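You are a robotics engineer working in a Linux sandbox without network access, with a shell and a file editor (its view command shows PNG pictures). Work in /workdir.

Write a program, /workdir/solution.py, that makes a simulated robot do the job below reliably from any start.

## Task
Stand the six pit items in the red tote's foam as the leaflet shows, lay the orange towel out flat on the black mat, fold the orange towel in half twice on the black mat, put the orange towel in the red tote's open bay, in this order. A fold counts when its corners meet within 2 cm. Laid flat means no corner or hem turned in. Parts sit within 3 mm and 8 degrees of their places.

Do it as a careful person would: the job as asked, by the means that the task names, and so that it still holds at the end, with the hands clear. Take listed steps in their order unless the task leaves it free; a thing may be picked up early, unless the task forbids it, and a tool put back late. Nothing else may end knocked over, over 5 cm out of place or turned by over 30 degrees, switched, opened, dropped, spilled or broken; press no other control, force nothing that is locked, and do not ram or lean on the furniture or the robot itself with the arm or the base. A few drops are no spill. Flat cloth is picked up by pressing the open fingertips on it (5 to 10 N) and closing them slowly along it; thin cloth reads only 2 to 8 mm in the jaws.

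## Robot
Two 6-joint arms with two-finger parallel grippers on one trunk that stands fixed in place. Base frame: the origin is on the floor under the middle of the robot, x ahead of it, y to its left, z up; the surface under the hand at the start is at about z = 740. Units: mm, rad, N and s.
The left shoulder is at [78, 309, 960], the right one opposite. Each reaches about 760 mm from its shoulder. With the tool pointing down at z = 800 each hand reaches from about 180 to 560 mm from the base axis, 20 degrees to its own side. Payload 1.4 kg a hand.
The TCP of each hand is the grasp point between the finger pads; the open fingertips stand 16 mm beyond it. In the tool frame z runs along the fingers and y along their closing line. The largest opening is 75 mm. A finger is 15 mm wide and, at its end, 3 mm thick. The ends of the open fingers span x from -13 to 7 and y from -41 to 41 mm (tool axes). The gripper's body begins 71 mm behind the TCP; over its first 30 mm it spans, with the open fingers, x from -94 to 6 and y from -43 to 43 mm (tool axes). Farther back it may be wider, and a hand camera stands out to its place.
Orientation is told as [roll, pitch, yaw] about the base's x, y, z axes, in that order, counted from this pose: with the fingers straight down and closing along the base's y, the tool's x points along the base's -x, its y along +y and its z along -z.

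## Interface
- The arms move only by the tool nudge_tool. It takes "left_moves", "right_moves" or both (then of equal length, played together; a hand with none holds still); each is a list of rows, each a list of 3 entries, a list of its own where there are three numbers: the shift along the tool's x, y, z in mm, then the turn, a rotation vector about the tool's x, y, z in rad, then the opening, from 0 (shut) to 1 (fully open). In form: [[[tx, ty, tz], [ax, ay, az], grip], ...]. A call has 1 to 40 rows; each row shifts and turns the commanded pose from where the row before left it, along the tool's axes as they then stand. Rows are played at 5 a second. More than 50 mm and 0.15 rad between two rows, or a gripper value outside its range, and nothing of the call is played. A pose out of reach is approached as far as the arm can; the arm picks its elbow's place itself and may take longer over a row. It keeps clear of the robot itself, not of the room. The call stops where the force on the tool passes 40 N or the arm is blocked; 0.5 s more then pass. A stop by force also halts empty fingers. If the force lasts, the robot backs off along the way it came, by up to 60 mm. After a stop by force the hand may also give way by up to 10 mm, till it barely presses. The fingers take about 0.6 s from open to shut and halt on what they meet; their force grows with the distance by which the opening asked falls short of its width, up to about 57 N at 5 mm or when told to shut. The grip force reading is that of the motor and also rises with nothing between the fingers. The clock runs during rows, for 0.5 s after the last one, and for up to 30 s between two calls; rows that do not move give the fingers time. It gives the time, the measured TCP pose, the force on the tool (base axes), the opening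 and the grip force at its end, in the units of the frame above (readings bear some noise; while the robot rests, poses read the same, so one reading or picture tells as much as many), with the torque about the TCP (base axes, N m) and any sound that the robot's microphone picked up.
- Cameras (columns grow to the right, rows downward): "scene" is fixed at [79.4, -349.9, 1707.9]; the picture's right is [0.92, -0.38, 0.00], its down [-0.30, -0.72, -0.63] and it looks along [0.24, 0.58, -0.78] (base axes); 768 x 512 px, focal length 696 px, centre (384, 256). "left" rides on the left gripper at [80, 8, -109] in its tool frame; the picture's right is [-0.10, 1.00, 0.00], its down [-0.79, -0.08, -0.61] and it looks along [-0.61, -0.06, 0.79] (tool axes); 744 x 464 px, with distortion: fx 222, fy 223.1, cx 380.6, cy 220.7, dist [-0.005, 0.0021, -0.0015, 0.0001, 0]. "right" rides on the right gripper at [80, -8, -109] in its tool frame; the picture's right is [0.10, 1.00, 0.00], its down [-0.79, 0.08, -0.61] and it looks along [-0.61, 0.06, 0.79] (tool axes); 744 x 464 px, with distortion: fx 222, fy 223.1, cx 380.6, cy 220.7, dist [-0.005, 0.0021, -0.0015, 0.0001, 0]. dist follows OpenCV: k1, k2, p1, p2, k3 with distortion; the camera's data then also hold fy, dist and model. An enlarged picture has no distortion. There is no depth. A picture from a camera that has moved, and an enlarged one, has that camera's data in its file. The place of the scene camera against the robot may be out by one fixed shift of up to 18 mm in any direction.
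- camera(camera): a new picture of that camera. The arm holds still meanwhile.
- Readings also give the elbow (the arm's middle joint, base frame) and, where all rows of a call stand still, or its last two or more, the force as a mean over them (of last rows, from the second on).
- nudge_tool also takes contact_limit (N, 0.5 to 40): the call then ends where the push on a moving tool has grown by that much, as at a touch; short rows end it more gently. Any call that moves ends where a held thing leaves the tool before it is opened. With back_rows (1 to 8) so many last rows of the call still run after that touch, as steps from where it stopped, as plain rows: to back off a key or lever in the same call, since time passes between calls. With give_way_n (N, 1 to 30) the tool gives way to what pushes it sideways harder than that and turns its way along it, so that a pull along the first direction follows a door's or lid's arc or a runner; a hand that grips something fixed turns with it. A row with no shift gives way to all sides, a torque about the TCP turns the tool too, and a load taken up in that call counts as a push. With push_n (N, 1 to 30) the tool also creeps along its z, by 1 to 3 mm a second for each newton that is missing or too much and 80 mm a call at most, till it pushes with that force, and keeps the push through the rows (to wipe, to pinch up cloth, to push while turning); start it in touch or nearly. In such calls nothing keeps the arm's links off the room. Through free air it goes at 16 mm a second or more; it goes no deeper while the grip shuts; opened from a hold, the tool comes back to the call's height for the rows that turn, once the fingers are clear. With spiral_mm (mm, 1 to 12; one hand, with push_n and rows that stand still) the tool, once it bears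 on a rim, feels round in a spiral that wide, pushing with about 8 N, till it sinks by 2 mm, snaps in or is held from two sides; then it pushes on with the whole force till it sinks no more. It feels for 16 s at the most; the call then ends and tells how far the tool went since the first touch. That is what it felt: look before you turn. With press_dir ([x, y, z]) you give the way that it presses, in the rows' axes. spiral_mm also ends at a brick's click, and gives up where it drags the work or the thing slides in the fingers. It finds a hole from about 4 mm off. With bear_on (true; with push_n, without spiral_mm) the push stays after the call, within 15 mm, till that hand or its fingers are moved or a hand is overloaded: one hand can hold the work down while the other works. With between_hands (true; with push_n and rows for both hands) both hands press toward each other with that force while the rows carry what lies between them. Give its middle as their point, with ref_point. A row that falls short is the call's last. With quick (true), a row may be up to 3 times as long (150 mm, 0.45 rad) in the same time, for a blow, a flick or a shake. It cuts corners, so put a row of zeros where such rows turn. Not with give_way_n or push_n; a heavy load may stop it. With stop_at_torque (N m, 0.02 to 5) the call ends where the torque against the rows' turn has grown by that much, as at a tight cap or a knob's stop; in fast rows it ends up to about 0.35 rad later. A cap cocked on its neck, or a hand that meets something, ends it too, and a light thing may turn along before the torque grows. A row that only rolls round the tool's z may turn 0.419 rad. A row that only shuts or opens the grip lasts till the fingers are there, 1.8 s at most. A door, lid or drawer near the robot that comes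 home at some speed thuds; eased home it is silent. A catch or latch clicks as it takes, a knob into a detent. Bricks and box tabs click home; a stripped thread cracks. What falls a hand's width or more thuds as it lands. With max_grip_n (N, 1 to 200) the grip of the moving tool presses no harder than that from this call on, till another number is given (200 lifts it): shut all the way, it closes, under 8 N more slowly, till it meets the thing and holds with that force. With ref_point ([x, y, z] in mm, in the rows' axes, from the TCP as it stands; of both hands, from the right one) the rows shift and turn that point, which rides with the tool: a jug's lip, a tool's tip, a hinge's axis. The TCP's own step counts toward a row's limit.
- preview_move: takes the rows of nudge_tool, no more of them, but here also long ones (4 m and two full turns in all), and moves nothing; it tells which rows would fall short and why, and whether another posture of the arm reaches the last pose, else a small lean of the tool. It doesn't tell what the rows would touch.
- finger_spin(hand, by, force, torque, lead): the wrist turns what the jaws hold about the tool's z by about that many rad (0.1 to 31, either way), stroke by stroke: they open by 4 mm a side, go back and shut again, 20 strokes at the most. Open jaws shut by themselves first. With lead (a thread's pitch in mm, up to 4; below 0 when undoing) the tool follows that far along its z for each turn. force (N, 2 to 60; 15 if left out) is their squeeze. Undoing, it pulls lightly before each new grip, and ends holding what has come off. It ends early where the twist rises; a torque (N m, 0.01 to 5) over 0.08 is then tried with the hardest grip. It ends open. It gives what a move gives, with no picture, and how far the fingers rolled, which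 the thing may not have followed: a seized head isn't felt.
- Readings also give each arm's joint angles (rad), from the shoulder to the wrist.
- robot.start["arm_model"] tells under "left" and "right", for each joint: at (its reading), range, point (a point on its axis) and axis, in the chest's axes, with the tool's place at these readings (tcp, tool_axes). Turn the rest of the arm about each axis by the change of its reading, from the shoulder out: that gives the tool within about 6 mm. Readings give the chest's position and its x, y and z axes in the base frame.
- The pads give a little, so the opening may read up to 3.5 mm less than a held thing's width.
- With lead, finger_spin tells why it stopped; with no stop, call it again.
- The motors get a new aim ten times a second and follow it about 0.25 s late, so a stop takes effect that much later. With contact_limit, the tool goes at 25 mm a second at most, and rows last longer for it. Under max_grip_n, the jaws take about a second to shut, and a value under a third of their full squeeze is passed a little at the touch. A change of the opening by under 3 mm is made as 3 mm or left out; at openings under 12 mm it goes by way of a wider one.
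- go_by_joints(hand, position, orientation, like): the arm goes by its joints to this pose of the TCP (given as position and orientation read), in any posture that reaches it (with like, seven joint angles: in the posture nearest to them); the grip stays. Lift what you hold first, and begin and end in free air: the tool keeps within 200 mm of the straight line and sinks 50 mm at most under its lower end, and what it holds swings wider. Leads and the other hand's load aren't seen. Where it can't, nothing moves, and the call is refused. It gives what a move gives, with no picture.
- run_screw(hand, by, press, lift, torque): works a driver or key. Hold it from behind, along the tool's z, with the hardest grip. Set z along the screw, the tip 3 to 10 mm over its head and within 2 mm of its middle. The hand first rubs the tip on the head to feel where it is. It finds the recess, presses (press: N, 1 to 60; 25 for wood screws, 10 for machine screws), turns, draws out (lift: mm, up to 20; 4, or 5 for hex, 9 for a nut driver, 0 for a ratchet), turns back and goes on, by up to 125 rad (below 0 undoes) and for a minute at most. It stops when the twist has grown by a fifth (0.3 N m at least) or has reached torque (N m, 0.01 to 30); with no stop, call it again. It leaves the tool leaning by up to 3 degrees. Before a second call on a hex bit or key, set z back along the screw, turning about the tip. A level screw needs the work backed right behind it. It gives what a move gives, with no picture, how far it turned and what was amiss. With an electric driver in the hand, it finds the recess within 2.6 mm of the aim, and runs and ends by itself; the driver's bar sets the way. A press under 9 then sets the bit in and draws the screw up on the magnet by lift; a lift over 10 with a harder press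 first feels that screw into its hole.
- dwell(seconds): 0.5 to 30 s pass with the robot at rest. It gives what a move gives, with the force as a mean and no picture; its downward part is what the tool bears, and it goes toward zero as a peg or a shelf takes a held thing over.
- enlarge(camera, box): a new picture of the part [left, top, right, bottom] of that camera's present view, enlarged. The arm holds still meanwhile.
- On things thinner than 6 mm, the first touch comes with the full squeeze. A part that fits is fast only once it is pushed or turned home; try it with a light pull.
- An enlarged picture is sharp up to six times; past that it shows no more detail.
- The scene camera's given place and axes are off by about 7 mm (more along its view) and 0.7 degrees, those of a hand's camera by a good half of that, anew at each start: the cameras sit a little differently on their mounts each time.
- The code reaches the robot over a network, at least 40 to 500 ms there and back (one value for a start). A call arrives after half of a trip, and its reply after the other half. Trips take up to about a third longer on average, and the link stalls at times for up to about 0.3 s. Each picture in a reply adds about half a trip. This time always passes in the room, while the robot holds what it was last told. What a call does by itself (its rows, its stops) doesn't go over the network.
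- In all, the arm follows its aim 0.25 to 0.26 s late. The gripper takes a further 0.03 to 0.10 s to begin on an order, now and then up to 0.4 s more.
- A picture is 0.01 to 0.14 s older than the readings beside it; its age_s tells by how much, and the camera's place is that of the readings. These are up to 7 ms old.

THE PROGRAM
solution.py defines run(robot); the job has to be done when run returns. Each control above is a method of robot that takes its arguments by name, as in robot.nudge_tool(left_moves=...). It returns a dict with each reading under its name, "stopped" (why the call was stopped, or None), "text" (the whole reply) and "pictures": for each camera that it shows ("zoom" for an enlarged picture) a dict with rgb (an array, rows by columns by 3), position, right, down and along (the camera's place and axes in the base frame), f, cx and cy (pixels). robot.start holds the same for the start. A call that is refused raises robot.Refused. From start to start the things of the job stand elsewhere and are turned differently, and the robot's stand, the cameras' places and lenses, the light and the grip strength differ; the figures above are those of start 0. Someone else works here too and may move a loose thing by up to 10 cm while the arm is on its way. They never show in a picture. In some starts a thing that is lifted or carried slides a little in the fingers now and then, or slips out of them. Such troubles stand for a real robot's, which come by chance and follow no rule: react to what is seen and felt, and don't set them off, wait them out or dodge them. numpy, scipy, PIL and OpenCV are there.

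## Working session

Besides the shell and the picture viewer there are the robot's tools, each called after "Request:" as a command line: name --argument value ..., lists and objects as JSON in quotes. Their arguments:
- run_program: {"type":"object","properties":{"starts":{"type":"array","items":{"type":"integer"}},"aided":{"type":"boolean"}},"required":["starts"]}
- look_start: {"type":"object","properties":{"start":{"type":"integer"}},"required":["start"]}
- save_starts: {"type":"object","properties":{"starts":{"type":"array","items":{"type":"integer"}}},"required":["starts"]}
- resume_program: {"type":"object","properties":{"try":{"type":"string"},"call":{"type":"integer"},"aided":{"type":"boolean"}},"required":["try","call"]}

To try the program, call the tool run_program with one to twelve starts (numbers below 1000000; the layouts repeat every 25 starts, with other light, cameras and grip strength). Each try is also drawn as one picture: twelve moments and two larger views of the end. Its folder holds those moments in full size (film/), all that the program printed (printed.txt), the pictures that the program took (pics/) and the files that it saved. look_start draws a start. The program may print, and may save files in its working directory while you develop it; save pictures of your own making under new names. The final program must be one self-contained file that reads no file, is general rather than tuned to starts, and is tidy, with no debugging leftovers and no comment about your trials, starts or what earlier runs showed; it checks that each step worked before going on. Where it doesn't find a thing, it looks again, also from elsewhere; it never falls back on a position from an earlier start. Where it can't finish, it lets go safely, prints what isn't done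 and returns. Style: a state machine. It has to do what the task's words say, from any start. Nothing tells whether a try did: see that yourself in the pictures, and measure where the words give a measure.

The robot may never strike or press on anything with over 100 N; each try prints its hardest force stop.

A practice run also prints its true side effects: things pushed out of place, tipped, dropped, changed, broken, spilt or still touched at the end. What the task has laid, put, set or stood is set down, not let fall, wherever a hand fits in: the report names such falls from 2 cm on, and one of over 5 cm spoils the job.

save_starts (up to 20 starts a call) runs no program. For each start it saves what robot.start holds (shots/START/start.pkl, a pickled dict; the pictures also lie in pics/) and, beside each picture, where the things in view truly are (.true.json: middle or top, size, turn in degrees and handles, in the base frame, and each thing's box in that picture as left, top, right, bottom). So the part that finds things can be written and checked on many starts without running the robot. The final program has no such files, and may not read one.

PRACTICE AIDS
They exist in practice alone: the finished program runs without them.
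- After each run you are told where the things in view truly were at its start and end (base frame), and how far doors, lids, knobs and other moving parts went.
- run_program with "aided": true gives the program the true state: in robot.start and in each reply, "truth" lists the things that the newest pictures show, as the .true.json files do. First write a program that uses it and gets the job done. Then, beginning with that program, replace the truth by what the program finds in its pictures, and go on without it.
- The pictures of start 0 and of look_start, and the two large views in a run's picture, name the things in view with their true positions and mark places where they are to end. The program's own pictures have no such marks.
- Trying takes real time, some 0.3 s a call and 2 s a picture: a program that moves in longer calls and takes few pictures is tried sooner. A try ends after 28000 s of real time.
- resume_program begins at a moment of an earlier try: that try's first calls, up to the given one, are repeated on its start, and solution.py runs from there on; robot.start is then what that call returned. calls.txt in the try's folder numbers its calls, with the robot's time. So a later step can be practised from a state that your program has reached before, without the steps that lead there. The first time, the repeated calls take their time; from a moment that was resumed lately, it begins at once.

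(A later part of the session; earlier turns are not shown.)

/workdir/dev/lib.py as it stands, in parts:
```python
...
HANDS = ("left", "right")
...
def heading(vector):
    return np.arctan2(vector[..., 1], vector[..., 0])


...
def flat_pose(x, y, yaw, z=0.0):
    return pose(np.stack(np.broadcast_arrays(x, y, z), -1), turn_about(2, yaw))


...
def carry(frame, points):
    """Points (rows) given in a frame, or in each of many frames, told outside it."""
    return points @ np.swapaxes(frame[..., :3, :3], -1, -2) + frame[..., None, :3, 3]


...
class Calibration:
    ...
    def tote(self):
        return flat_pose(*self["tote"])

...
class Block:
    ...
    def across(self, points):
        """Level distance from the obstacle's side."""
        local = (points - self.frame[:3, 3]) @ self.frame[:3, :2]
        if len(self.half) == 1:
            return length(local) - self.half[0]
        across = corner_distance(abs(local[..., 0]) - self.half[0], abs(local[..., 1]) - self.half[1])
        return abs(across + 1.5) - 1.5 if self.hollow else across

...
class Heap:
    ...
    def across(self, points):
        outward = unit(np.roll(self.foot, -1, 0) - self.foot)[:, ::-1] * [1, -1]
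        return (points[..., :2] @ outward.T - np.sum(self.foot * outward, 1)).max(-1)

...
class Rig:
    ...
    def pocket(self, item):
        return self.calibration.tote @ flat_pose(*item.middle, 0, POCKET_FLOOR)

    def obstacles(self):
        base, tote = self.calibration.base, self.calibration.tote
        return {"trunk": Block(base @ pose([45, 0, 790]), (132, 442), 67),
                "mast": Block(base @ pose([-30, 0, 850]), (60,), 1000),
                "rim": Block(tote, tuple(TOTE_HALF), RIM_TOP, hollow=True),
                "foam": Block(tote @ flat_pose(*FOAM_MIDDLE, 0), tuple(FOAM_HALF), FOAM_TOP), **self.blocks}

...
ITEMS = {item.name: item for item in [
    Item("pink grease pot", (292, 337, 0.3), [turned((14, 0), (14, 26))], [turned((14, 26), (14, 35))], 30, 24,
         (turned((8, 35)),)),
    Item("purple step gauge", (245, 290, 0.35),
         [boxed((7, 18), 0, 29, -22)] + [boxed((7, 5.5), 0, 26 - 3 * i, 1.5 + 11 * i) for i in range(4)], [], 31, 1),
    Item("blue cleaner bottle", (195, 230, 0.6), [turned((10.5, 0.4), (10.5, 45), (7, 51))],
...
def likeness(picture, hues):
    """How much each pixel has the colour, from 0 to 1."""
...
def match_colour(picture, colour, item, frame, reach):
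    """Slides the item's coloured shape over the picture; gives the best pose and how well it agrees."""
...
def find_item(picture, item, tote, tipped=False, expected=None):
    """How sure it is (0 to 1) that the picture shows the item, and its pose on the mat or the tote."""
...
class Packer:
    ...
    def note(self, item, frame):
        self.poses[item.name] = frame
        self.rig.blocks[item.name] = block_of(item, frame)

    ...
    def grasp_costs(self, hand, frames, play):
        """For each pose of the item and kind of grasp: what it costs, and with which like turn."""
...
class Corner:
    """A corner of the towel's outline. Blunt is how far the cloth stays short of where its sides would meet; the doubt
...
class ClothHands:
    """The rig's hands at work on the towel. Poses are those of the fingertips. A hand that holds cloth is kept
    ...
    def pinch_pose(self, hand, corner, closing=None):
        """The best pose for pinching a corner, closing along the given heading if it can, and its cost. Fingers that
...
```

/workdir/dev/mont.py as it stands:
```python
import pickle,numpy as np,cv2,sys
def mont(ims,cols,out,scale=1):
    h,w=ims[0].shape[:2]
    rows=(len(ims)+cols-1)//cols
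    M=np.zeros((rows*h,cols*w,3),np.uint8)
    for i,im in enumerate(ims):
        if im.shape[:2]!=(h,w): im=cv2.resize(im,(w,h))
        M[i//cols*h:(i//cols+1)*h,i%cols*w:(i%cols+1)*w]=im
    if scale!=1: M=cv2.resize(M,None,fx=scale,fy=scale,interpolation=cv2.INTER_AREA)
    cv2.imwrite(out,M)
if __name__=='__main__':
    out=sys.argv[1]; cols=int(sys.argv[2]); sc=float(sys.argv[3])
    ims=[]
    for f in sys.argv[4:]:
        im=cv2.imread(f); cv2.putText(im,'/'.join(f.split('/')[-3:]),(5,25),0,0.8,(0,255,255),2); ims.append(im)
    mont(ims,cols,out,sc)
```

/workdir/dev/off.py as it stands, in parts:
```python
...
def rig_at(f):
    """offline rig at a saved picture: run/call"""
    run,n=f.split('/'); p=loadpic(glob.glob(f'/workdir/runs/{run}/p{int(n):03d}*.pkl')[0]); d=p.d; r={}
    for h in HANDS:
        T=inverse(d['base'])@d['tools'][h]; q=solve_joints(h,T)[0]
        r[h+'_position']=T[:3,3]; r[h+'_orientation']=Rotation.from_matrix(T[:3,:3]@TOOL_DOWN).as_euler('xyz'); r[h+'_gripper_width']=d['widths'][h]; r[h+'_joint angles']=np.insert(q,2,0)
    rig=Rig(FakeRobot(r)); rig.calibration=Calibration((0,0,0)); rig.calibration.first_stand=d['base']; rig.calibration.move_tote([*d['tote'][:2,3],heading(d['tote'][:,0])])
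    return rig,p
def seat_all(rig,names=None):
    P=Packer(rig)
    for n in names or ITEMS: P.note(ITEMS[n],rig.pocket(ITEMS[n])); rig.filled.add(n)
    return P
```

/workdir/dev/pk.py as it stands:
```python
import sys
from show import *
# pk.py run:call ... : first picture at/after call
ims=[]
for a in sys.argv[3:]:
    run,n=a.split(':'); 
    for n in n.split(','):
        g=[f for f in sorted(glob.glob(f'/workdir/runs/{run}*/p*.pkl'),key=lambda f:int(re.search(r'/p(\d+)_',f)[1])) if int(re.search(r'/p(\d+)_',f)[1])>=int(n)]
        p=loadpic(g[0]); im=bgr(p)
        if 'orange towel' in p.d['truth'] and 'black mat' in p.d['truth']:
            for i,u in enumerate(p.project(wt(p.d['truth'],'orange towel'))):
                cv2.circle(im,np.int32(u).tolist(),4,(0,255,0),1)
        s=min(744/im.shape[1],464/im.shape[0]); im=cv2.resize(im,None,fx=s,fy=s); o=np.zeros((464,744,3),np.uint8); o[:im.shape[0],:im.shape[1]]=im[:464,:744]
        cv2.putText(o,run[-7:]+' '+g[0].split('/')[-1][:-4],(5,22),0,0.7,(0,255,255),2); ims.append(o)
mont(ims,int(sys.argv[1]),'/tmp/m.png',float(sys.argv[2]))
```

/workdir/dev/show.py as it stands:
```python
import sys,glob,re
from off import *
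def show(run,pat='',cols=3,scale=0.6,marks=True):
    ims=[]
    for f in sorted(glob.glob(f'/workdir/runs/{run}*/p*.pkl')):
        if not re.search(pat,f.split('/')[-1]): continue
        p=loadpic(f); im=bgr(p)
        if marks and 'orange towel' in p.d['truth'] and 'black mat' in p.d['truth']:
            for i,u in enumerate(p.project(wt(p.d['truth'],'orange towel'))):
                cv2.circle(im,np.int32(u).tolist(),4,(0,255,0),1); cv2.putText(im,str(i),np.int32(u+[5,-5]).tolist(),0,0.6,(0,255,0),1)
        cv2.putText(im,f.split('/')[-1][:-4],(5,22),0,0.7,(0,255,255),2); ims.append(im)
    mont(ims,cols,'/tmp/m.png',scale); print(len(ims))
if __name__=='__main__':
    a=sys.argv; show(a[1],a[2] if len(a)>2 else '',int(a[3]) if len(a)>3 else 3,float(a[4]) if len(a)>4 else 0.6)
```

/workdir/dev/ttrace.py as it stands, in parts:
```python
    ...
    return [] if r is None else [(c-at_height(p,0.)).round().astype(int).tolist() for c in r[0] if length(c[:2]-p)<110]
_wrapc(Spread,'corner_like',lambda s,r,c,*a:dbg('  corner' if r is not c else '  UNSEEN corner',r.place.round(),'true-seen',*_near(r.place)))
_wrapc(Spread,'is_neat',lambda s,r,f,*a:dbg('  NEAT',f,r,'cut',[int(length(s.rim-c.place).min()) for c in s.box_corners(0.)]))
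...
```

```bash
cd /workdir; sed -n 260,441p src/40_items.py; ls runs/081_start84 | grep -E "p2[23][0-9]" | tr '\n' ' '
```

```text
    def examine(self, hand, item, frame):
        """Finds the item anew in an enlarged picture of its place; tells whether it is there."""
        if length((frame - self.rig.pocket(item))[:2, 3]) < 20 and carry(frame, item.points)[:, 2].min() < FOAM_TOP - 4:
            self.check_seat(hand, item)
            return item.name in self.poses
        picture = self.rig.look(hand, carry(frame, item.points), margin=25)
        sure, found = find_item(picture, item, self.rig.calibration.tote, tipped=True, expected=frame)
        self.forget(item)
        if sure > 0.45 or sure > 0.35 and length((found - frame)[:3, 3]) < 6:
            self.note(item, found)
        return item.name in self.poses

    def view_pocket(self, pocket):
        rig, hand = self.rig, self.rig.nearest_hand(pocket[:3, 3])
        rig.go(hand, rig.viewpoint(hand, pocket[:3, 3], self.chance.uniform(200, 280)), opening=FULL_OPENING)
        rig.look(hand)
        return hand

    def check_seat(self, hand, item):
        """Whether the item stands upright and fully down in its pocket, as far as it is in sight. If it leans there,
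        its pose is noted, so that it is taken anew."""
        rig = self.rig
        picture = rig.look(hand, carry(rig.pocket(item), item.points), margin=25)
        seat = rig.pocket(item)
        for other in map(ITEMS.get, rig.filled):
            if length(rig.pocket(other)[:2, 3] - picture.eye[:2]) < length(seat[:2, 3] - picture.eye[:2]):
                picture.hide_hull(carry(rig.pocket(other), other.points), 1)
        sunk = item.sunk(seat)
        frame, fit = fit_item(picture, sunk, seat, np.diag(np.square([0.02, 0.02, 0.02, 0.6, 0.6, 1.5])))
        coloured = not item.hues or match_colour(picture, likeness(picture, item.hues), sunk, seat, 2)[0] > 0.06
        fits = fit.share > 0.45 and abs(frame[2, 3] - seat[2, 3]) < 3.5 and frame[2, 2] > np.cos(np.radians(7))
        hidden = picture.shows(picture.project(carry(seat, sunk.points))).mean() < 0.4
        seated = coloured and fits or hidden and item.name in rig.filled
        self.forget(item)
        least = max(1.2 * fit.share, 0.75)
        for guess in leaning_poses(item, seat) if least < 1 and not hidden else ():
            frame, fit = fit_item(picture, item.sunk(guess), guess, np.diag(np.square([0.12, 0.12, 0.05, 2.5, 2.5, 2.5])))
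            if fit.share > least and fit.matched > 30 and frame[2, 2] < np.cos(np.radians(9)):
                self.note(item, frame)
                seated, least = False, fit.share
        if seated:
            self.note(item, seat)
            rig.filled.add(item.name)
        return seated

    def grasp_costs(self, hand, frames, play):
        """For each pose of the item and kind of grasp: what it costs, and with which like turn."""
        grasps, widths, extra = grasps_of(self.item)
        tools = frames[:, None, None] @ grasps
        costs = np.zeros(tools.shape[:-2]) + extra
        for width in set(widths):
            costs[..., widths == width] += self.rig.pose_costs(hand, tools[:, :, widths == width], width + play,
                                                               (self.item.name,))
        return costs.min(1), costs.argmin(1)

    def relay_poses(self, item, tipped, barred=None):
        """Poses on free parts of the mat where the item can be set down and taken anew."""
        spots = at_height(np.array(list(itertools.product(np.arange(-135, 136, 30), np.arange(-200, 201, 40)))), 10.0)
        room = self.rig.distance(spots, (item.name, "table"))
        if barred is not None:
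            room = np.minimum(room, barred.across(spots))
        frames = []
        for rest, span in item.resting_poses(tipped):
            free = spots[room >= min(length(carry(rest, item.points)[:, :2]).max() + 15, room.max())]
            for spot in self.chance.permutation(free)[:10 if tipped else 24]:
                frames += [flat_pose(*spot[:2], yaw) @ rest for yaw in np.arange(0, span - 0.1, np.pi / 6)]
        return np.array(frames)

    def plan(self, barred):
        """The first transfer of the cheapest chain that ends in the pocket, or else off the barred area."""
        item, start = self.item, self.poses[self.item.name]
        grasps, widths, _ = grasps_of(item)
        stops = [(start[None], PICK_PLAY), (self.rig.pocket(item)[None], RELEASE_PLAY)]
        for enough in (2.5, NEVER / 2):
            frames = np.concatenate([part for part, _ in stops])
            costs, turns = np.stack([np.concatenate([self.grasp_costs(hand, *stop) for stop in stops], 1)
                                     for hand in HANDS], 2)
            costs += min(0.3 * int(self.setbacks[item.name]), 1.5) * self.chance.random(costs.shape)
            costs[1] += 2 * np.arccos(-grasps[0, :, 2, 2]) ** 2
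            to_go = np.where(np.arange(len(frames)) == 1, 0.0, NEVER)
            for _ in range(3):
                to_go[2:] = (costs[2:] + (costs + to_go[:, None, None]).min(0)).min((1, 2)) + 1.0
            if barred is not None:
                to_go[1], to_go[2:] = NEVER, length(frames[2:, :3, 3] - start[:3, 3]) / 300
            total = costs[0] + costs + to_go[:, None, None]
            end, hand, kind = np.unravel_index(total.argmin(), total.shape)
            if total.min() < enough:
                taken, put = (grasps[int(turns[i, hand, kind]), kind] for i in (0, end))
                return Transfer(HANDS[hand], taken, widths[kind], start, frames[end] @ put @ inverse(taken), end == 1)
            stops.append((self.relay_poses(item, start[2, 2] < 0.9, barred), PICK_PLAY))
        if self.rig.obstacles()["trunk"].across(carry(self.rig.pocket(item), item.points)).min() < 10:
            self.cramped = [item]
        raise StepFailed(f"no grasp takes the {item.name} to its pocket")

    def hold(self, grasp):
        self.transfer.grasp = grasp
        self.rig.load[self.transfer.hand] = carry(inverse(grasp), self.item.points[::4])

    def check_hold(self):
        if self.rig.width(self.transfer.hand) < self.transfer.width - 8:
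            raise StepFailed(f"the {self.item.name} slipped")

    def look_in_hand(self):
        """Measures how the item sits between the fingers; tells whether the camera also made out where it is."""
        rig, item, hand = self.rig, self.item, self.transfer.hand
        self.check_hold()
        locked = rig.look(hand).locked
        points = carry(rig.tool(hand) @ inverse(self.transfer.grasp), item.points[item.points[:, 2] < 53])
        picture = rig.look(hand, np.vstack([points, points - 15 * UP]), margin=22)
        tool = rig.tool(hand)
        axes = np.kron(np.eye(2), tool[:3, :3])

        def refit(frame, slid):
            doubt = [0.012, 0.05 * slid, 0.012, 2 * slid, 0.7, 2 * slid]
            return fit_item(picture, item, frame, axes @ np.diag(np.square(doubt)) @ axes.T)

        believed = tool @ inverse(self.transfer.grasp)
        (frame, fit), (slid_frame, slid_fit) = refit(believed, 1), refit(refit(believed, 4)[0], 1)
        if slid_fit.matched > 1.1 * fit.matched and slid_fit.share > fit.share:
            frame, fit = slid_frame, slid_fit
        if fit.share > 0.4:
            self.hold(inverse(frame) @ tool)
        return locked or picture.locked

    def end_tool(self, above=0.0):
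        end = self.transfer.end
        if self.transfer.into_pocket:
            end = like_turn(self.item, self.rig.pocket(self.item), end)
        return shifted(end @ self.transfer.grasp, above * UP)

    def height_left(self):
        return (self.rig.tool(self.transfer.hand) - self.end_tool())[2, 3]

    def tote_shift(self):
        """The least shift of the tote that brings the cramped pockets out from under the robot's shoulder plate."""
        shifts = np.array([(0, 0, 0)] + [(TOTE_ROOM_X, y, 0) for y in range(-30, 160, 2)], float)
        points = np.vstack([carry(self.tote_home @ flat_pose(*item.middle, 0), item.points) for item in self.cramped])
        room = self.rig.obstacles()["trunk"].across(points + shifts[:, None]).min(1)
        return shifts[np.argmax(np.minimum(room, 10) - 0.02 * length(shifts) - 8 * (length(shifts) > 45))]

    def swept_by_tote(self):
        """The area that has to be free for drawing the tote out; None if it can stay where it is."""
        if not self.cramped or not (self.drawn_out or self.tote_shift().any()):
            return None
        return Block(shifted(self.tote_home, self.tote_shift()), tuple(TOTE_HALF + 18), RIM_TOP)

    def drag_tote(self, goal, lift):
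        """Slides the tote to a pose by a grip on its rim, which is lifted a little to get it onto the mat."""
        rig = self.rig
        grasps = np.array([pose([x, TOTE_HALF[1] - 1.5, RIM_TOP], tool_turn(azimuth, lean))
                           for x in range(-30, 100, 15) for azimuth in (0, np.pi) for lean in (-0.25, 0, 0.25, 0.5)])
        costs = np.array([rig.pose_costs(hand, np.array([rig.calibration.tote, goal])[:, None] @ grasps, 26, ("rim",))
                          for hand in HANDS]).sum(1) + abs(grasps[:, 0, 3] + 15) / 100
        side, best = np.unravel_index(costs.argmin(), costs.shape)
        if costs.min() >= NEVER:
            raise StepFailed("no hand reaches the tote's rim")
        hand = HANDS[side]
        rig.go(hand, shifted(rig.calibration.tote @ grasps[best], 40 * UP), opening=26)
        rig.look(hand)
        tool = rig.calibration.tote @ grasps[best]
        rig.settle(hand, shifted(tool, 28 * UP), within=3, tries=3)
        if rig.lower(hand, tool):
            raise StepFailed("the fingers met something on their way down to the rim")
        rig.settle(hand, tool, within=1.5, tries=3)
        rig.grip(hand, 0, rows=3, max_grip_n=ITEM_GRIP_N)
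        grasp = inverse(rig.calibration.tote) @ rig.tool(hand)
        rig.shift(hand, 2.7 * lift * UP, speed=6)
        for height in (lift, 0):
            blocked = rig.lower(hand, shifted(goal @ grasp, height * UP), limit=20)
            if not blocked:
                rig.settle(hand, shifted(goal @ grasp, height * UP), within=2.5, tries=1)
            tote = rig.tool(hand) @ inverse(grasp)
            rig.calibration.move_tote([*tote[:2, 3], heading(tote[:, 0])])
            rig.look(hand)
            grasp = inverse(shifted(rig.calibration.tote, tote[2, 3] * UP)) @ rig.tool(hand)
            if blocked:
                break
        rig.let_go(hand)
        rig.calibration.loosen("tote", [3, 3, 0.02])
        rig.look(hand)
        if length((rig.calibration.tote - goal)[:2, 3]) > 9:
            raise StepFailed("the tote did not follow")
p224_left.pkl p225_left.pkl p231_left.pkl p234_right.pkl p235_right.pkl p239_left.pkl 
```

```bash
cd /workdir/dev; cat > t1.py <<'E'
from off import *
rig,p=rig_at('081_start84/235')
P=seat_all(rig,[n for n in ITEMS if 'tin' not in n and 'tube' not in n])
it=ITEMS['green battery tin']; P.item=it
print('tote',rig.calibration.tote[:2,3],np.degrees(heading(rig.calibration.tote[:,0])))
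sure,F=find_item(p,it,rig.calibration.tote,tipped=True,expected=flat_pose(15,-120,0)); print(sure,F.round(2)); 
print(it.half,it.height)
P.note(it,F)
for h in HANDS:
    print(h,P.grasp_costs(h,F[None],16)[0].min(),P.grasp_costs(h,rig.pocket(it)[None],8)[0].round(1)[P.grasp_costs(h,rig.pocket(it)[None],8)[0]<999])
print(rig.obstacles()["trunk"].across(carry(rig.pocket(it), it.points)).min())
r2,_=rig_at('081_start84/231'); print(r2.calibration.tote[:2,3], r2.obstacles()["trunk"].across(carry(r2.pocket(it), it.points)).min())
rig,p=rig_at('081_start90/400'); seat_all(rig); C=ClothHands(rig)
for X in (-170,-162,-155,-145,-135,-120,-100):
    for Y in (-196,-180):
        g,c=C.pinch_pose('right',Corner(np.array([X,Y]),np.pi/4),np.pi/2); print(X,Y,round(c,1),np.degrees(heading(g[:3,1])).round(),np.degrees(np.arcsin(-g[2,0])).round(),end=' | ')
    print()
E
python3 t1.py; python3 pk.py 2 0.7 081_start84:235 081_start90:403
```

```text
tote [  23.71849753 -314.62489116] 1.798888927211388
0.675170379048185 [[   0.01   -1.     -0.     15.41]
 [  -1.     -0.01    0.   -118.77]
 [  -0.      0.     -1.     34.18]
 [   0.      0.      0.      1.  ]]
(16, 28) 34.0
left 1000.32 [3.4 2.1 1.7 2.2]
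right 1000.32 [3.1 2.1 3.  2.  2.7 1.9 1.5 1.3 1.3 1.5 1.5 2.4 1.1 0.5 1.  1.4]
12.303922837233642
[  23.64706367 -314.74331076] 12.344895319246234
-170 -196 1.4 90.0 -6.0 | -170 -180 1.4 90.0 -6.0 | 
-162 -196 1.4 90.0 -6.0 | -162 -180 1.4 90.0 -6.0 | 
-155 -196 1.4 90.0 -6.0 | -155 -180 1.4 90.0 -6.0 | 
-145 -196 1.4 90.0 -6.0 | -145 -180 1.4 90.0 -6.0 | 
-135 -196 1.4 90.0 -6.0 | -135 -180 1.4 90.0 -6.0 | 
-120 -196 1.3 90.0 -0.0 | -120 -180 1.3 90.0 -0.0 | 
-100 -196 1.3 90.0 -0.0 | -100 -180 1.3 90.0 -0.0 | 
```

View /tmp/m.png

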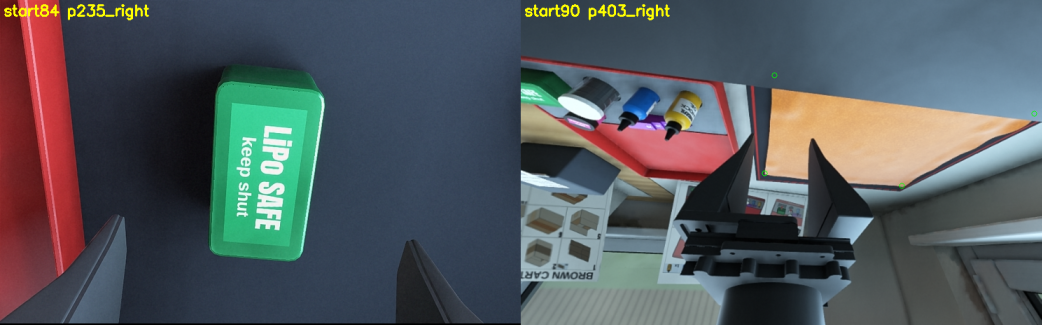

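```bash
cd /workdir/dev; for r in 88 95 85; do ./T 081_start$r 200 | sed -n '/STATE take_hem/,/GAP survey/p' | grep -v "NEAT\|BOX\|STATE\|GAP" | sed 's/ call/ c/;s/real.*//;s/true-seen//' ; done | cut -c1-150; sed -n '/^def find_item/,/^def [a-e,g-z]/p' ../src/35_finding.py | head -70; sed -n '/def resting_poses/,/^$/p' ../src/35_finding.py
```

```text
 corner [-159 -238]  [1,2,3]
 corner [-177 152]  [-3,5,5]
 corner [-176 157]  [-4,0,5]
 PINCH left [-163 136] closing 93.0 lean 30.0 width 4.1 tips [-169 129 18] true [-22,-9,13]
 corner [-168 -223]  [0,2,2]
 corner [-169 -223]  [1,2,2]
 PINCH right [-158 -201] closing 93.0 lean 18.0 width 3.7 tips [-157 -188 36] true [-9,14,41]
 LAY l [-195 166 280] [-10 166 90] at [-13 152 77] r [-195 -166 280] [ -10 -166 90] at [ -7 -157 96]
 UNSEEN corner [-110 200]  [-47,-1,3] [85,-52,67]
 UNSEEN corner [-110 -200]  [-56,1,6] [92,43,101]
 UNSEEN corner [-110 200]  [-47,-1,3] [37,-48,50]
 UNSEEN corner [-110 -200]  [-56,1,6] [43,42,83]
 corner [-155 201]  [-2,-2,3] [55,-48,40]
 UNSEEN corner [-110 -200]  [-56,1,6] [19,44,63]
TOWEL [[-162,-203,7],[-189,194,1],[-161,181,10],[-112,-188,9]] 0.58
 corner [-157 -216]  [1,0,6]
 corner [-142 179]  [0,-2,3]
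 corner [-141 177]  [-1,0,3]
 PINCH left [-131 156] closing 88.0 lean 24.0 width 4.1 tips [-134 150 28] true [-10,-8,28]
 corner [-164 -197]  [-1,-1,6]
 corner [-164 -198]  [-1,0,6]
 corner [-164 -192]  [-4,2,7]
 corner [-166 -186]  [-4,3,8]
 PINCH right [-149 -166] closing 88.0 lean 24.0 width 4.4 tips [-150 -161 34] true [-18,2,22]
 steered l [-190 166 280] [-181 150 255] bend 8 w4.1 r [-190 -166 280] [-191 -159 287] bend 14 w4.4
 steered l [-60 166 135] [-63 153 104] bend 18 w4.1 r [ -60 -166 135] [ -60 -153 146] bend 0 w4.4
 steered l [ -5 166 90] [ -9 151 62] bend 26 w4.1 r [ -5 -166 90] [ -4 -154 93] bend 0 w4.4
 LAY l [-190 166 280] [ -5 166 90] at [ -9 151 62] r [-190 -166 280] [ -5 -166 90] at [ -4 -154 93]
 UNSEEN corner [-105 200]  [87,-51,60] [-44,-24,3]
 UNSEEN corner [-105 -200]  [86,39,81] [-12,-18,3]
 UNSEEN corner [-105 200]  [43,-51,53] [-44,-24,3]
 UNSEEN corner [-105 -200]  [39,38,62] [-12,-18,3]
 corner [-149 177]  [61,-24,35] [0,-1,3]
 corner [-114 -222]  [23,64,45] [-3,4,3]
TOWEL [[-161,158,14],[-114,-220,9],[-115,-223,3],[-197,145,1]] 0.52
 corner [-142 -195]  [-1,0,3]
 corner [-138 201]  [1,0,3]
 corner [-137 199]  [0,2,3]
 PINCH left [-126 178] closing 89.0 lean 24.0 width 4.3 tips [-131 173 19] true [-18,-7,14]
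 corner [-150 -178]  [-1,0,3]
 corner [-150 -179]  [-1,1,3]
 PINCH right [-136 -159] closing 89.0 lean 6.0 width 4.1 tips [-134 -149 33] true [-10,11,41]
 LAY l [-200 191 280] [-15 191 90] at [-17 181 82] r [-200 -141 280] [ -15 -141 90] at [ -9 -135 92]
 UNSEEN corner [-115 225]  [88,-47,71] [-37,-4,3]
 UNSEEN corner [-115 -175]  [93,40,99] [-26,-2,3]
 UNSEEN corner [-115 225]  [41,-49,59] [-37,-4,3]
 corner [-143 -176]  [75,37,81] [1,0,3]
 UNSEEN corner [-115 225]  [18,-45,52] [-37,-4,3]
 corner [-141 -176]  [21,42,59] [-1,0,3]
TOWEL [[-116,216,10],[-148,-175,9],[-146,-180,3],[-153,219,3]] 0.55
 corner [-157 -187]  [1,-2,3]
 corner [-142 196]  [0,1,3]
 corner [-157 -186]  [1,-3,3]
 PINCH right [-136 -172] closing -152.0 lean 30.0 width 3.3 tips [-133 -173 25] true [7,-6,19]
 corner [-145 188]  [-2,0,3]
 PINCH left [-135 166] closing 88.0 lean 24.0 width 4.0 tips [-138 155 27] true [-13,-10,30]
 LAY l [-145 152 280] [ 40 152 90] at [ 42 141 82] r [-145 -192 280] [ 40 -192 90] at [ 38 -190 92]
 UNSEEN corner [-60 180]  [91,-39,86] [-52,-1,5]
 corner [-135 -214]  [5,-3,6]
 UNSEEN corner [-60 180]  [39,-37,68] [-52,-1,5]
 corner [-132 -215]  [77,23,74] [2,-2,6]
 corner [-109 178]  [55,-40,44] [-1,0,5]
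 corner [-134 -213]  [55,13,39] [4,-4,6]
TOWEL [[-132,-213,9],[-116,172,10],[-130,174,4],[-133,-222,3]] 0.51
def find_item(picture, item, tote, tipped=False, expected=None):
    """How sure it is (0 to 1) that the picture shows the item, and its pose on the mat or the tote."""
    colour = likeness(picture, item.hues)
    matches = []
    for face, (rest, span) in enumerate(item.resting_poses(tipped)):
        heights = carry(rest, np.vstack(item.coloured))[:, 2]
        spots = colour_spots(picture, colour, heights.mean() if item.hues else heights.max() - 2, 30)
        for spot in spots[:3 if item.hues else 8]:
            tries = [match_colour(picture, colour, item, flat_pose(*spot, yaw, ground_height(tote, spot)) @ rest, 28)
                     for yaw in np.arange(0, span - 0.1, np.radians(10))]
            _, frame = max(tries, key=lambda match: match[0])
            for yaw in np.arange(0, span - 0.1, np.pi):
                either_way = frame @ inverse(rest) @ flat_pose(0, 0, yaw) @ rest
                matches.append((match_colour(picture, colour, item, either_way, 14), 0.85 if face else 1.0))
    matches = sorted(matches, key=lambda match: -match[0][0] * match[1])[:4 + 2 * tipped]
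    if expected is not None:
        matches.append(((match_colour(picture, colour, item, expected, 3)[0], expected), 1.0))
    found = [(0.0, None)]
    for (agreement, frame), likely in matches:
        if agreement > 0.2 and ((WORK_LOW - 40 < frame[:2, 3]) & (frame[:2, 3] < WORK_HIGH + 40)).all():
            frame, fit = fit_item(picture, item, frame, np.diag(np.square([0.003, 0.003, 0.08, 2.5, 2.5, 0.3])))
            found.append((likely * agreement ** 0.4 * fit.share ** 0.6, frame))
    return max(found, key=lambda match: match[0])


def towel_pixels(picture):
    def resting_poses(self, tipped):
        """Its poses on a level surface at the origin, upright first, with the span of distinct yaws."""
        quarter = np.pi / 2
        turns = [np.eye(3), turn_about(1, quarter)]
        turns += [turn_about(1, -quarter)] if self.symmetry == 1 else []
        turns += [turn_about(0, quarter)] if self.symmetry == 2 else []
        turns += [turn_about(1, np.pi)] if self.height < 50 and self.symmetry > 1 else []
        poses = []
        for turn in turns if tipped else turns[:1]:
            points = self.points @ turn.T
            low, high = points.min(0), points.max(0)
            span = 2 * np.pi / (self.symmetry if abs(turn[2, 2]) > 0.5 else 1)
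            poses.append((pose(-at_height((low + high) / 2, low[2]), turn), span))
        return poses
```

```bash
cd /workdir/dev; cat ed.py; cat e13.py; cat tw.py; cat harness.py; sed -n 1,75p ../src/35_finding.py
```

```text
import glob
class Ed:
    def __init__(s,n): s.f=glob.glob(f'/workdir/src/{n}_*.py')[0] if isinstance(n,int) or n.isdigit() else n; s.s=open(s.f).read()
    def rep(s,a,b):
        assert s.s.count(a)==1,(s.s.count(a),a); s.s=s.s.replace(a,b); return s.save()
    def span(s,a,z,b):
        assert s.s.count(a)==1,(s.s.count(a),a); i=s.s.index(a); j=s.s.index(z,i+1) if z else len(s.s); s.s=s.s[:i]+b+s.s[j:]; return s.save()
    def before(s,a,b): return s.rep(a,b+a)
    def save(s): open(s.f,'w').write(s.s); return s
_play=Rig.play
def play2(s,aims,openings=None,**o):
    if o.get('max_grip_n')==200 and SPLIT:
        (h,way),=aims.items(); op=openings[h]; C=ClothHands(s); a=int(np.argmax(op<52))-1; b=int(np.argmax(op<=0))+1
        for i,j in ((0,a-3),(a-3,a+1),(a+1,b),(b,len(way))):
            r=_play(s,{h:way[i:j]},{h:op[i:j]},**o)
            dbg('    press',C.tips(h).round(1),'F',s.readings[h+'_wrist_force'],'T',s.readings[h+'_torque'],'dq',((solve_joints(h,s.aim[h])[0]-s.joints(h))*1000).round())
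        return r
    return _play(s,aims,openings,**o)
Rig.play=play2
SPLIT=0; VERB=0
_wrapc(ClothHands,'sweep',lambda s,r,*a,**k:(s.rig.snapshot('scene'),tw(f'{s.tips("left").round()} {s.tips("right").round()} bend {np.degrees(s.bend["left"]).round()}')))
@harness
def run(robot):
    NEAT_CUT[0]=45
    F=Folder(prep(robot)); run_states(F,1); print(F.undone())
def prep(robot):
    rig=Rig(robot); rig.filled=set(ITEMS)
    run_states(Settler(rig),2)
    P=Packer(rig)
    for it in ITEMS.values(): P.note(it,rig.pocket(it))
    for h in HANDS: rig.look(h)
    for it in ITEMS.values(): P.note(it,rig.pocket(it))
    return rig
def peek(rig,tag): rig.snapshot('scene'); return tw(tag)
def holding(robot):
    rig=prep(robot); F=Folder(rig); S=F.spreader; S.begin(); C=F.cloth
    for h in HANDS:
        if 1<rig.width(h)<25: rig.opening[h]=0; C.take_hold(h,rig.tool(h)@inverse(FROM_TIPS))
    return rig,F,S,C
def shake(rig,offs,n,hands=HANDS):
    offs=np.vstack([np.tile(offs,(n,1)),np.zeros((2,3))]); R=rig.calibration.base[:3,:3]
    r=rig.play({h:shifted(rig.aim[h],(offs*[1,SIDE[h],1])@R) for h in hands},quick=True)
    peek(rig,f'just {r}'); rig.call('dwell',seconds=1.5); peek(rig,f'after {offs[:4].tolist()} w {[rig.width(h) for h in hands]}')
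import sys, os, time, pickle, traceback, io
class Spy:
    def __init__(s, robot):
        s.r = robot; s.start = robot.start; s.Refused = robot.Refused; s.n = 0; s.truth = {}; s.t0=time.time(); s.rig=None
        s.upd(robot.start); s.log=open('log.txt','w',buffering=1)
    def upd(s, r):
        for t in r.get('truth') or []: s.truth[t['name']] = t
    def __getattr__(s, name):
        def f(**k):
            t = time.time(); r = getattr(s.r, name)(**k); s.n += 1; s.upd(r)
            o = f'  [{s.n}] {name} '
            for h in ('left','right'):
                if h+'_moves' in k and name=='nudge_tool':
                    o += f"{h[0]}x{len(k[h+'_moves'])} p{r[h+'_position']} F{r[h+'_wrist_force']} w{r[h+'_gripper_width']} g{r[h+'_grip_force']} "
            o += ' '.join(f'{a}={b}' for a, b in k.items() if not a.endswith('_moves'))
            extra=[l for l in r['text'].split('\n') if not l.startswith(('left_','right_','time_s','chest','taken','enlarged','head pan')) and 'joints allow' not in l]
            s.log.write(o + f" t={r.get('time_s')} real={time.time()-t:.1f} {r['stopped'] or ''} {extra or ''}\n")
            return r
        return f
SPY=None
def dbg(*a): SPY.log.write(' '.join(str(np.round(x,2) if isinstance(x,(np.ndarray,float)) else x) for x in a)+'\n')
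def keep(name,obj): pickle.dump(obj,open(name+'.pkl','wb'))
def picdump(p): return dict(camera=p.camera,rgb=p.rgb.astype(np.uint8),focal=p.focal,centre=p.centre,dist=p.dist,frame=p.frame,hidden=p.hidden,locked=p.locked)
def wtruth(name):
    if name not in SPY.truth or 'black mat' not in SPY.truth: return None
    m=SPY.truth['black mat']; W=inverse(flat_pose(m['top'][0],m['top'][1],np.radians(m['yaw']+90),742.)); t=SPY.truth[name]
    if 'own_corners' in t: return carry(W,np.array(t['own_corners'])).round(), t['lies_open']
    return carry(W,np.array([t['centre']]))[0].round(1), t['yaw']-m['yaw']-90, t['tilt']
_see=Calibration.see_station
def _see2(self,p,*a,**k):
    f=_see(self,p,*a,**k)
    if SPY and SPY.n: dbg(f'     fix {p.camera} {f.matched} {f.share:.2f} d',np.degrees(f.change[:3]).round(1),f.change[3:6].round(1),'sd',np.sqrt(np.diag(f.cov))[3:6].round(1),'tote',self['tote'].round(2))
    return f
Calibration.see_station=_see2
_reg=Rig.register
def _reg2(self,p,*a,**k):
    _reg(self,p,*a,**k)
    d=picdump(p); d['covered']=cv2.imencode('.png',p.covered)[1]; d['truth']=dict(SPY.truth); d['base']=self.calibration.base
    d['tools']={h:self.tool(h) for h in HANDS}; d['widths']={h:self.width(h) for h in HANDS}; d['tote']=self.calibration.tote
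    d['rgb']=cv2.imencode('.png',d['rgb'])[1]; d['hidden']=cv2.imencode('.png',d['hidden'])[1]
    keep(f'p{SPY.n:03d}_{p.camera}',d)
    return p
Rig.register=_reg2
_init=Rig.__init__
def _init2(self,robot): _init(self,robot); SPY.rig=self
Rig.__init__=_init2
def harness(fn):
    def run(robot):
        global SPY
        np.set_printoptions(suppress=True,linewidth=200)
        SPY = Spy(robot); out=sys.stdout; sys.stdout=SPY.log
        try: fn(SPY)
        except Exception: SPY.log.write(traceback.format_exc()); out.write(traceback.format_exc()[-200:])
        sys.stdout=out; [print(l.strip()[:150]) for l in open('log.txt') if l.startswith(('Setback','Not done','The pit'))]; print('real %.0f s'%(time.time()-SPY.t0))
    return run
# ---------------------------------------------------------------- finding the six items

WORK_LOW, WORK_HIGH = np.array([-195.0, -540.0]), np.array([195.0, 320.0])


def turned(*sections):
    return np.vstack([at_height(ring(32) * radius, z) for radius, z in sections])


def boxed(half, low, high, y=0.0, rounding=0.2):
    quarters = ring(32).reshape(4, 8, 2)
    corners = (np.sign(quarters[:, 1:2]) * np.subtract(half, rounding) + rounding * quarters).reshape(-1, 2)
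    return np.vstack([at_height(corners + [0, y], z) for z in (low, high)])


@dataclass
class Item:
    """An item as convex parts about the middle of its foot, turned as it stands in its pocket."""
    name: str
    hues: tuple         # degrees, then the least saturation; empty for white
    coloured: list
    dark: list
    grip_height: float
    symmetry: int       # how many turns about its axis leave it alike
    labels: tuple = ()  # patches of its colour on the dark parts

    def __post_init__(self):
        self.middle, self.half = POCKETS[self.name]
        self.points = np.vstack(self.coloured + self.dark)
        self.height = self.points[:, 2].max()
        self.round = len(self.half) == 1

    def sunk(self, frame):
        """What shows of the item above the foam when it has this pose in its pocket."""
        def depths(part):
            return np.maximum(FOAM_TOP - carry(frame, part)[:, 2:], 0) / frame[2, 2]

        coloured, dark = ([part + depths(part) * UP for part in parts if not depths(part).all()]
                          for parts in (self.coloured, self.dark))
        return replace(self, coloured=coloured, dark=dark)

    def resting_poses(self, tipped):
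        """Its poses on a level surface at the origin, upright first, with the span of distinct yaws."""
        quarter = np.pi / 2
        turns = [np.eye(3), turn_about(1, quarter)]
        turns += [turn_about(1, -quarter)] if self.symmetry == 1 else []
        turns += [turn_about(0, quarter)] if self.symmetry == 2 else []
        turns += [turn_about(1, np.pi)] if self.height < 50 and self.symmetry > 1 else []
        poses = []
        for turn in turns if tipped else turns[:1]:
            points = self.points @ turn.T
            low, high = points.min(0), points.max(0)
            span = 2 * np.pi / (self.symmetry if abs(turn[2, 2]) > 0.5 else 1)
            poses.append((pose(-at_height((low + high) / 2, low[2]), turn), span))
        return poses


ITEMS = {item.name: item for item in [
    Item("pink grease pot", (292, 337, 0.3), [turned((14, 0), (14, 26))], [turned((14, 26), (14, 35))], 30, 24,
         (turned((8, 35)),)),
    Item("purple step gauge", (245, 290, 0.35),
         [boxed((7, 18), 0, 29, -22)] + [boxed((7, 5.5), 0, 26 - 3 * i, 1.5 + 11 * i) for i in range(4)], [], 31, 1),
    Item("blue cleaner bottle", (195, 230, 0.6), [turned((10.5, 0.4), (10.5, 45), (7, 51))],
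         [turned((7, 51), (7, 59)), turned((3.9, 59), (1.6, 72))], 44, 24),
    Item("yellow oil bottle", (35, 66, 0.5), [turned((13, 0.4), (13, 51), (9.3, 56))],
         [turned((7, 56.5), (7, 65)), turned((3.9, 65), (1.6, 78))], 49, 24),
    Item("green battery tin", (120, 185, 0.35),
         [boxed((15.7, 27.7), 0, 26, rounding=4.4), boxed((16, 28), 26, 34, rounding=4.4)], [], 32, 2),
    Item("clear wheel tube", (), [turned((16, 0), (16, 5)), turned((16, 43), (16, 48))],
         [turned((12.8, 5), (12.8, 43))], 42, 24)]}


def likeness(picture, hues):
    """How much each pixel has the colour, from 0 to 1."""
    hue, saturation, value = cv2.split(cv2.cvtColor(cv2.GaussianBlur(picture.rgb, (0, 0), 0.8), cv2.COLOR_RGB2HSV))
```

```bash
cd /workdir/dev; cat > t1.py <<'E'
from off import *
import lib
rig,p=rig_at('081_start84/235')
it=ITEMS['green battery tin']
_f=lib.fit_item
def f(p,i,F,c):
    G,fit=_f(p,i,F,c); print(G[2,:3].round(1),carry(G,np.array([[0,0,17]])).round(1),fit.matched,round(fit.share,2),round(match_colour(p,likeness(p,it.hues),it,G,1)[0],2)); return G,fit
lib.fit_item=f
find_item(p,it,rig.calibration.tote,tipped=True,expected=flat_pose(15,-120,0))
E
python3 t1.py; grep -h "find green" ../runs/081*/log.txt ../runs/075*/log.txt | sed 's/  */ /g' | cut -c1-100; sed -n '/^def fit_item/,/^def find_item/p' ../src/35_finding.py; sed -n '/^def item_edges/,/^def fit/p' ../src/35_finding.py
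```

```text
[-0. -0.  1.] [[  15.1 -118.7   16.6]] 44 0.56 0.89
[-0. -0.  1.] [[  15.1 -118.7   16.6]] 43 0.54 0.89
[-0.  0. -1.] [[  14.5 -118.8   17.1]] 54 0.71 0.89
[-0.  0. -1.] [[  15.4 -118.8   17.2]] 56 0.75 0.89
[-1.  0.  0.] [[  17.5 -119.7   15.9]] 30 0.38 0.81
[-1.  0.  0.] [[  17.3 -119.7   16. ]] 32 0.4 0.81
[ 0. -0.  1.] [[   8.8 -120.1   16.9]] 15 0.19 0.45
 find green battery tin 0.77 [56.36 19.7 16.65] [-0. 0. 1.] (array([57., 20., 17.]), -11.0, 0)
 find green battery tin 0.84 [-132.82 -163.06 16.9 ] [-0. 0. 1.] (array([-132., -163., 17.]), -90.0,
 find green battery tin 0.91 [-28.83 -73.48 16.11] [0.01 0. 1. ] (array([-29., -73., 17.]), 34.0, 0)
 find green battery tin 0.9 [-28.4 -72.81 15.91] [ 0.01 -0. 1. ] (array([-29., -73., 17.]), 34.0, 0)
 find green battery tin 0.83 [ -52.99 -115.91 16.38] [-0. -0. 1.] (array([ -52.3, -116. , 17. ]), 0.
 find green battery tin 0.67 [ 1.16 -50.18 16.89] [ 0. -0. 1.] (array([ 1.4, -49.5, 17. ]), 3.0, 0)
 find green battery tin 0.68 [ 15.41 -118.77 17.18] [-0. 0. -1.] (array([ 15.6, -118.8, 17. ]), 1.0,
 find green battery tin 0.85 [-73.59 -31.34 16.46] [ 0. -0. 1.] (array([-74., -31., 17.]), 169.0, 0)
 find green battery tin 0.75 [78.06 23.54 16.87] [ 0. -0. 1.] (array([78.5, 23.3, 17. ]), -87.0, 0)
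 find green battery tin 0.95 [-105.34 -116.99 16.64] [ 0. -0. 1.] (array([-105.4, -116.7, 17. ]), -1
 find green battery tin 0.93 [ -80.47 -213.69 16.37] [0. 0. 1.] (array([ -80., -213., 17.]), 90.0, 0
 find green battery tin 0.81 [ 110.33 -179.02 16.71] [0. 0. 1.] (array([ 109., -177., 17.]), 145.0, 
 find green battery tin 0.82 [-105.23 -199.81 16.56] [ 0. -0. 1.] (array([-105., -199., 17.]), 150.0
 find green battery tin 0.96 [ -8.85 -171.01 16.45] [0. 0. 1.] (array([ -7.8, -170.4, 17. ]), -76.0,
 find green battery tin 0.95 [-24.03 -88.99 16.45] [0. 0. 1.] (array([-24., -89., 17.]), 83.0, 0)
 find green battery tin 0.88 [ -75.21 -160.21 16.48] [ 0. -0. 1.] (array([ -75., -160., 17.]), 150.0
 find green battery tin 0.89 [ -10.74 -135.78 16.49] [ 0. -0. 1.] (array([ -11., -135., 17.]), 177.0
 find green battery tin 0.77 [56.33 19.18 16.81] [ 0. -0. 1.] (array([57., 20., 17.]), -11.0, 0)
 find green battery tin 0.9 [-134.41 -160.42 16.56] [0. 0. 1.] (array([-134., -160., 17.]), -90.0, 0
 find green battery tin 0.75 [-128.21 9.02 16.62] [ 0. -0. 1.] (array([-127., 8., 17.]), 118.0, 0)
 find green battery tin 0.81 [ 31.29 -120.79 16.93] [ 0. -0. 1.] (array([ 31.8, -120.9, 17. ]), -3.0
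 find green battery tin 0.85 [ 31.15 -120.46 16.23] [ 0. -0. 1.] (array([ 31.8, -120.9, 17. ]), -3.0
 find green battery tin 0.81 [-133.63 -119.5 16.49] [-0. -0. 1.] (array([-134., -119., 17.]), 177.0,
 find green battery tin 0.84 [78.05 24.4 16.3 ] [ 0. -0. 1.] (array([78.5, 23.3, 17. ]), -87.0, 0)
 find green battery tin 0.9 [-104.59 -118.69 16.6 ] [-0. -0. 1.] (array([-104.7, -118.8, 17. ]), -12
 find green battery tin 0.85 [ 73.25 -58.64 16.49] [0. 0. 1.] (array([ 72., -58., 17.]), -42.0, 0)
 find green battery tin 0.89 [ -73.19 -161.57 16.53] [ 0. -0. 1.] (array([ -73., -161., 17.]), -30.0
 find green battery tin 0.88 [ -80.5 -213.76 16.45] [0. 0. 1.] (array([ -80., -213., 17.]), 90.0, 0)
 find green battery tin 0.92 [ -8.79 -171.07 16.41] [0. 0. 1.] (array([ -7.8, -170.4, 17. ]), -76.0,
 find green battery tin 0.93 [ 27.69 -51.68 16.73] [-0. 0. 1.] (array([ 28., -52., 17.]), 49.0, 0)
 find green battery tin 0.88 [-134.11 -160.03 16.69] [-0. 0. 1.] (array([-134., -160., 17.]), 90.0, 
def fit_item(picture, item, frame, cov):
    """The item's pose refined on its outline; cov is the doubt of a twist about its middle."""
    middle = frame @ pose([0, 0, item.height / 2])

    def moved(change):
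        return twisted(middle, change) @ pose([0, 0, -item.height / 2])

    def edges_at(change):
        points, normals = silhouette(picture, item, moved(change))
        noise = max(1.0, 0.3 * picture.focal[0] / length(middle[:3, 3] - picture.eye))
        return [Edges(lambda d: picture.project(carry(moved(d), points)), normals,
                      lambda *where: any_step(picture, *where), noise)]

    fit = fit_edges(edges_at, cov)
    return moved(fit.change), fit


def colour_spots(picture, colour, z, size):
    """Places in the work area, at height z, that stand out by the colour; the clearest first."""
    cell = 3.0
    grid = np.stack(np.meshgrid(*(np.arange(a - 45, b + 45, cell) for a, b in zip(WORK_LOW, WORK_HIGH))), -1)
    pixels = picture.project(at_height(grid, z))
    view = np.float32(picture.sample(colour, pixels) * picture.shows(pixels))
    spots = cv2.GaussianBlur(view, (0, 0), size / cell / 4) - cv2.GaussianBlur(view, (0, 0), size / cell / 1.6)
    peaks = (spots == cv2.dilate(spots, np.ones((15, 15)))) & (spots > 0.08)
    peaks &= ((grid > WORK_LOW) & (grid < WORK_HIGH)).all(-1)
    return grid[peaks][np.argsort(-spots[peaks])]


def match_colour(picture, colour, item, frame, reach):
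    """Slides the item's coloured shape over the picture; gives the best pose and how well it agrees."""
    middle = carry(frame, np.vstack(item.coloured)).mean(0)
    at = picture.project(middle)
    step = max(1.0, picture.focal[0] / max(picture.depth(middle), 40))
    parts = [(carry(frame, part), i >= len(item.dark)) for i, part in enumerate([*item.dark, *item.coloured, *item.labels])]
    half = int(min(abs(picture.project(carry(frame, item.points)) - at).max() / step, 90)) + 5
    shape = np.zeros((2 * half + 1,) * 2, np.uint8)
    for points, coloured in sorted(parts, key=lambda part: -length(part[0].mean(0) - picture.eye)):
        corners = np.int32(((picture.project(points) - at) / step + half) * 16)
        cv2.fillConvexPoly(shape, cv2.convexHull(corners), int(coloured), shift=4)
    rim = cv2.dilate(shape, np.ones((9, 9))) - shape
    pixels = at + step * (np.moveaxis(np.indices((2 * (half + reach) + 1,) * 2)[::-1], 0, -1) - half - reach)
    window = picture.sample(colour, pixels)
    glare = (picture.sample(picture.rgb, pixels).max(-1) > 240) & (window < 0.5)
    seen = np.float32(picture.shows(pixels) & ~glare)
    window *= seen
    inside, around, area = (cv2.matchTemplate(image, np.float32(mask), cv2.TM_CCORR)
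                            for image, mask in ((window, shape), (window, rim), (seen, shape)))
    agreement = inside / (0.6 * area + 0.4 * shape.sum() + 1.5 * around + 1)
    best = np.unravel_index(agreement.argmax(), agreement.shape)
    found = picture.on_plane(at + step * (np.array(best[::-1]) - reach), middle[2])
    return agreement[best], shifted(frame, found - middle)


def ground_height(tote, place):
    """Height of the surface under a place: mat, foam or bay."""
    local = carry(inverse(tote), at_height(place, 0.0)[None])[0, :2]
    if (abs(local - FOAM_MIDDLE) < FOAM_HALF + 3).all():
        return FOAM_TOP
    return BAY_FLOOR if (abs(local) < TOTE_HALF).all() else 0.0


def find_item(picture, item, tote, tipped=False, expected=None):
```

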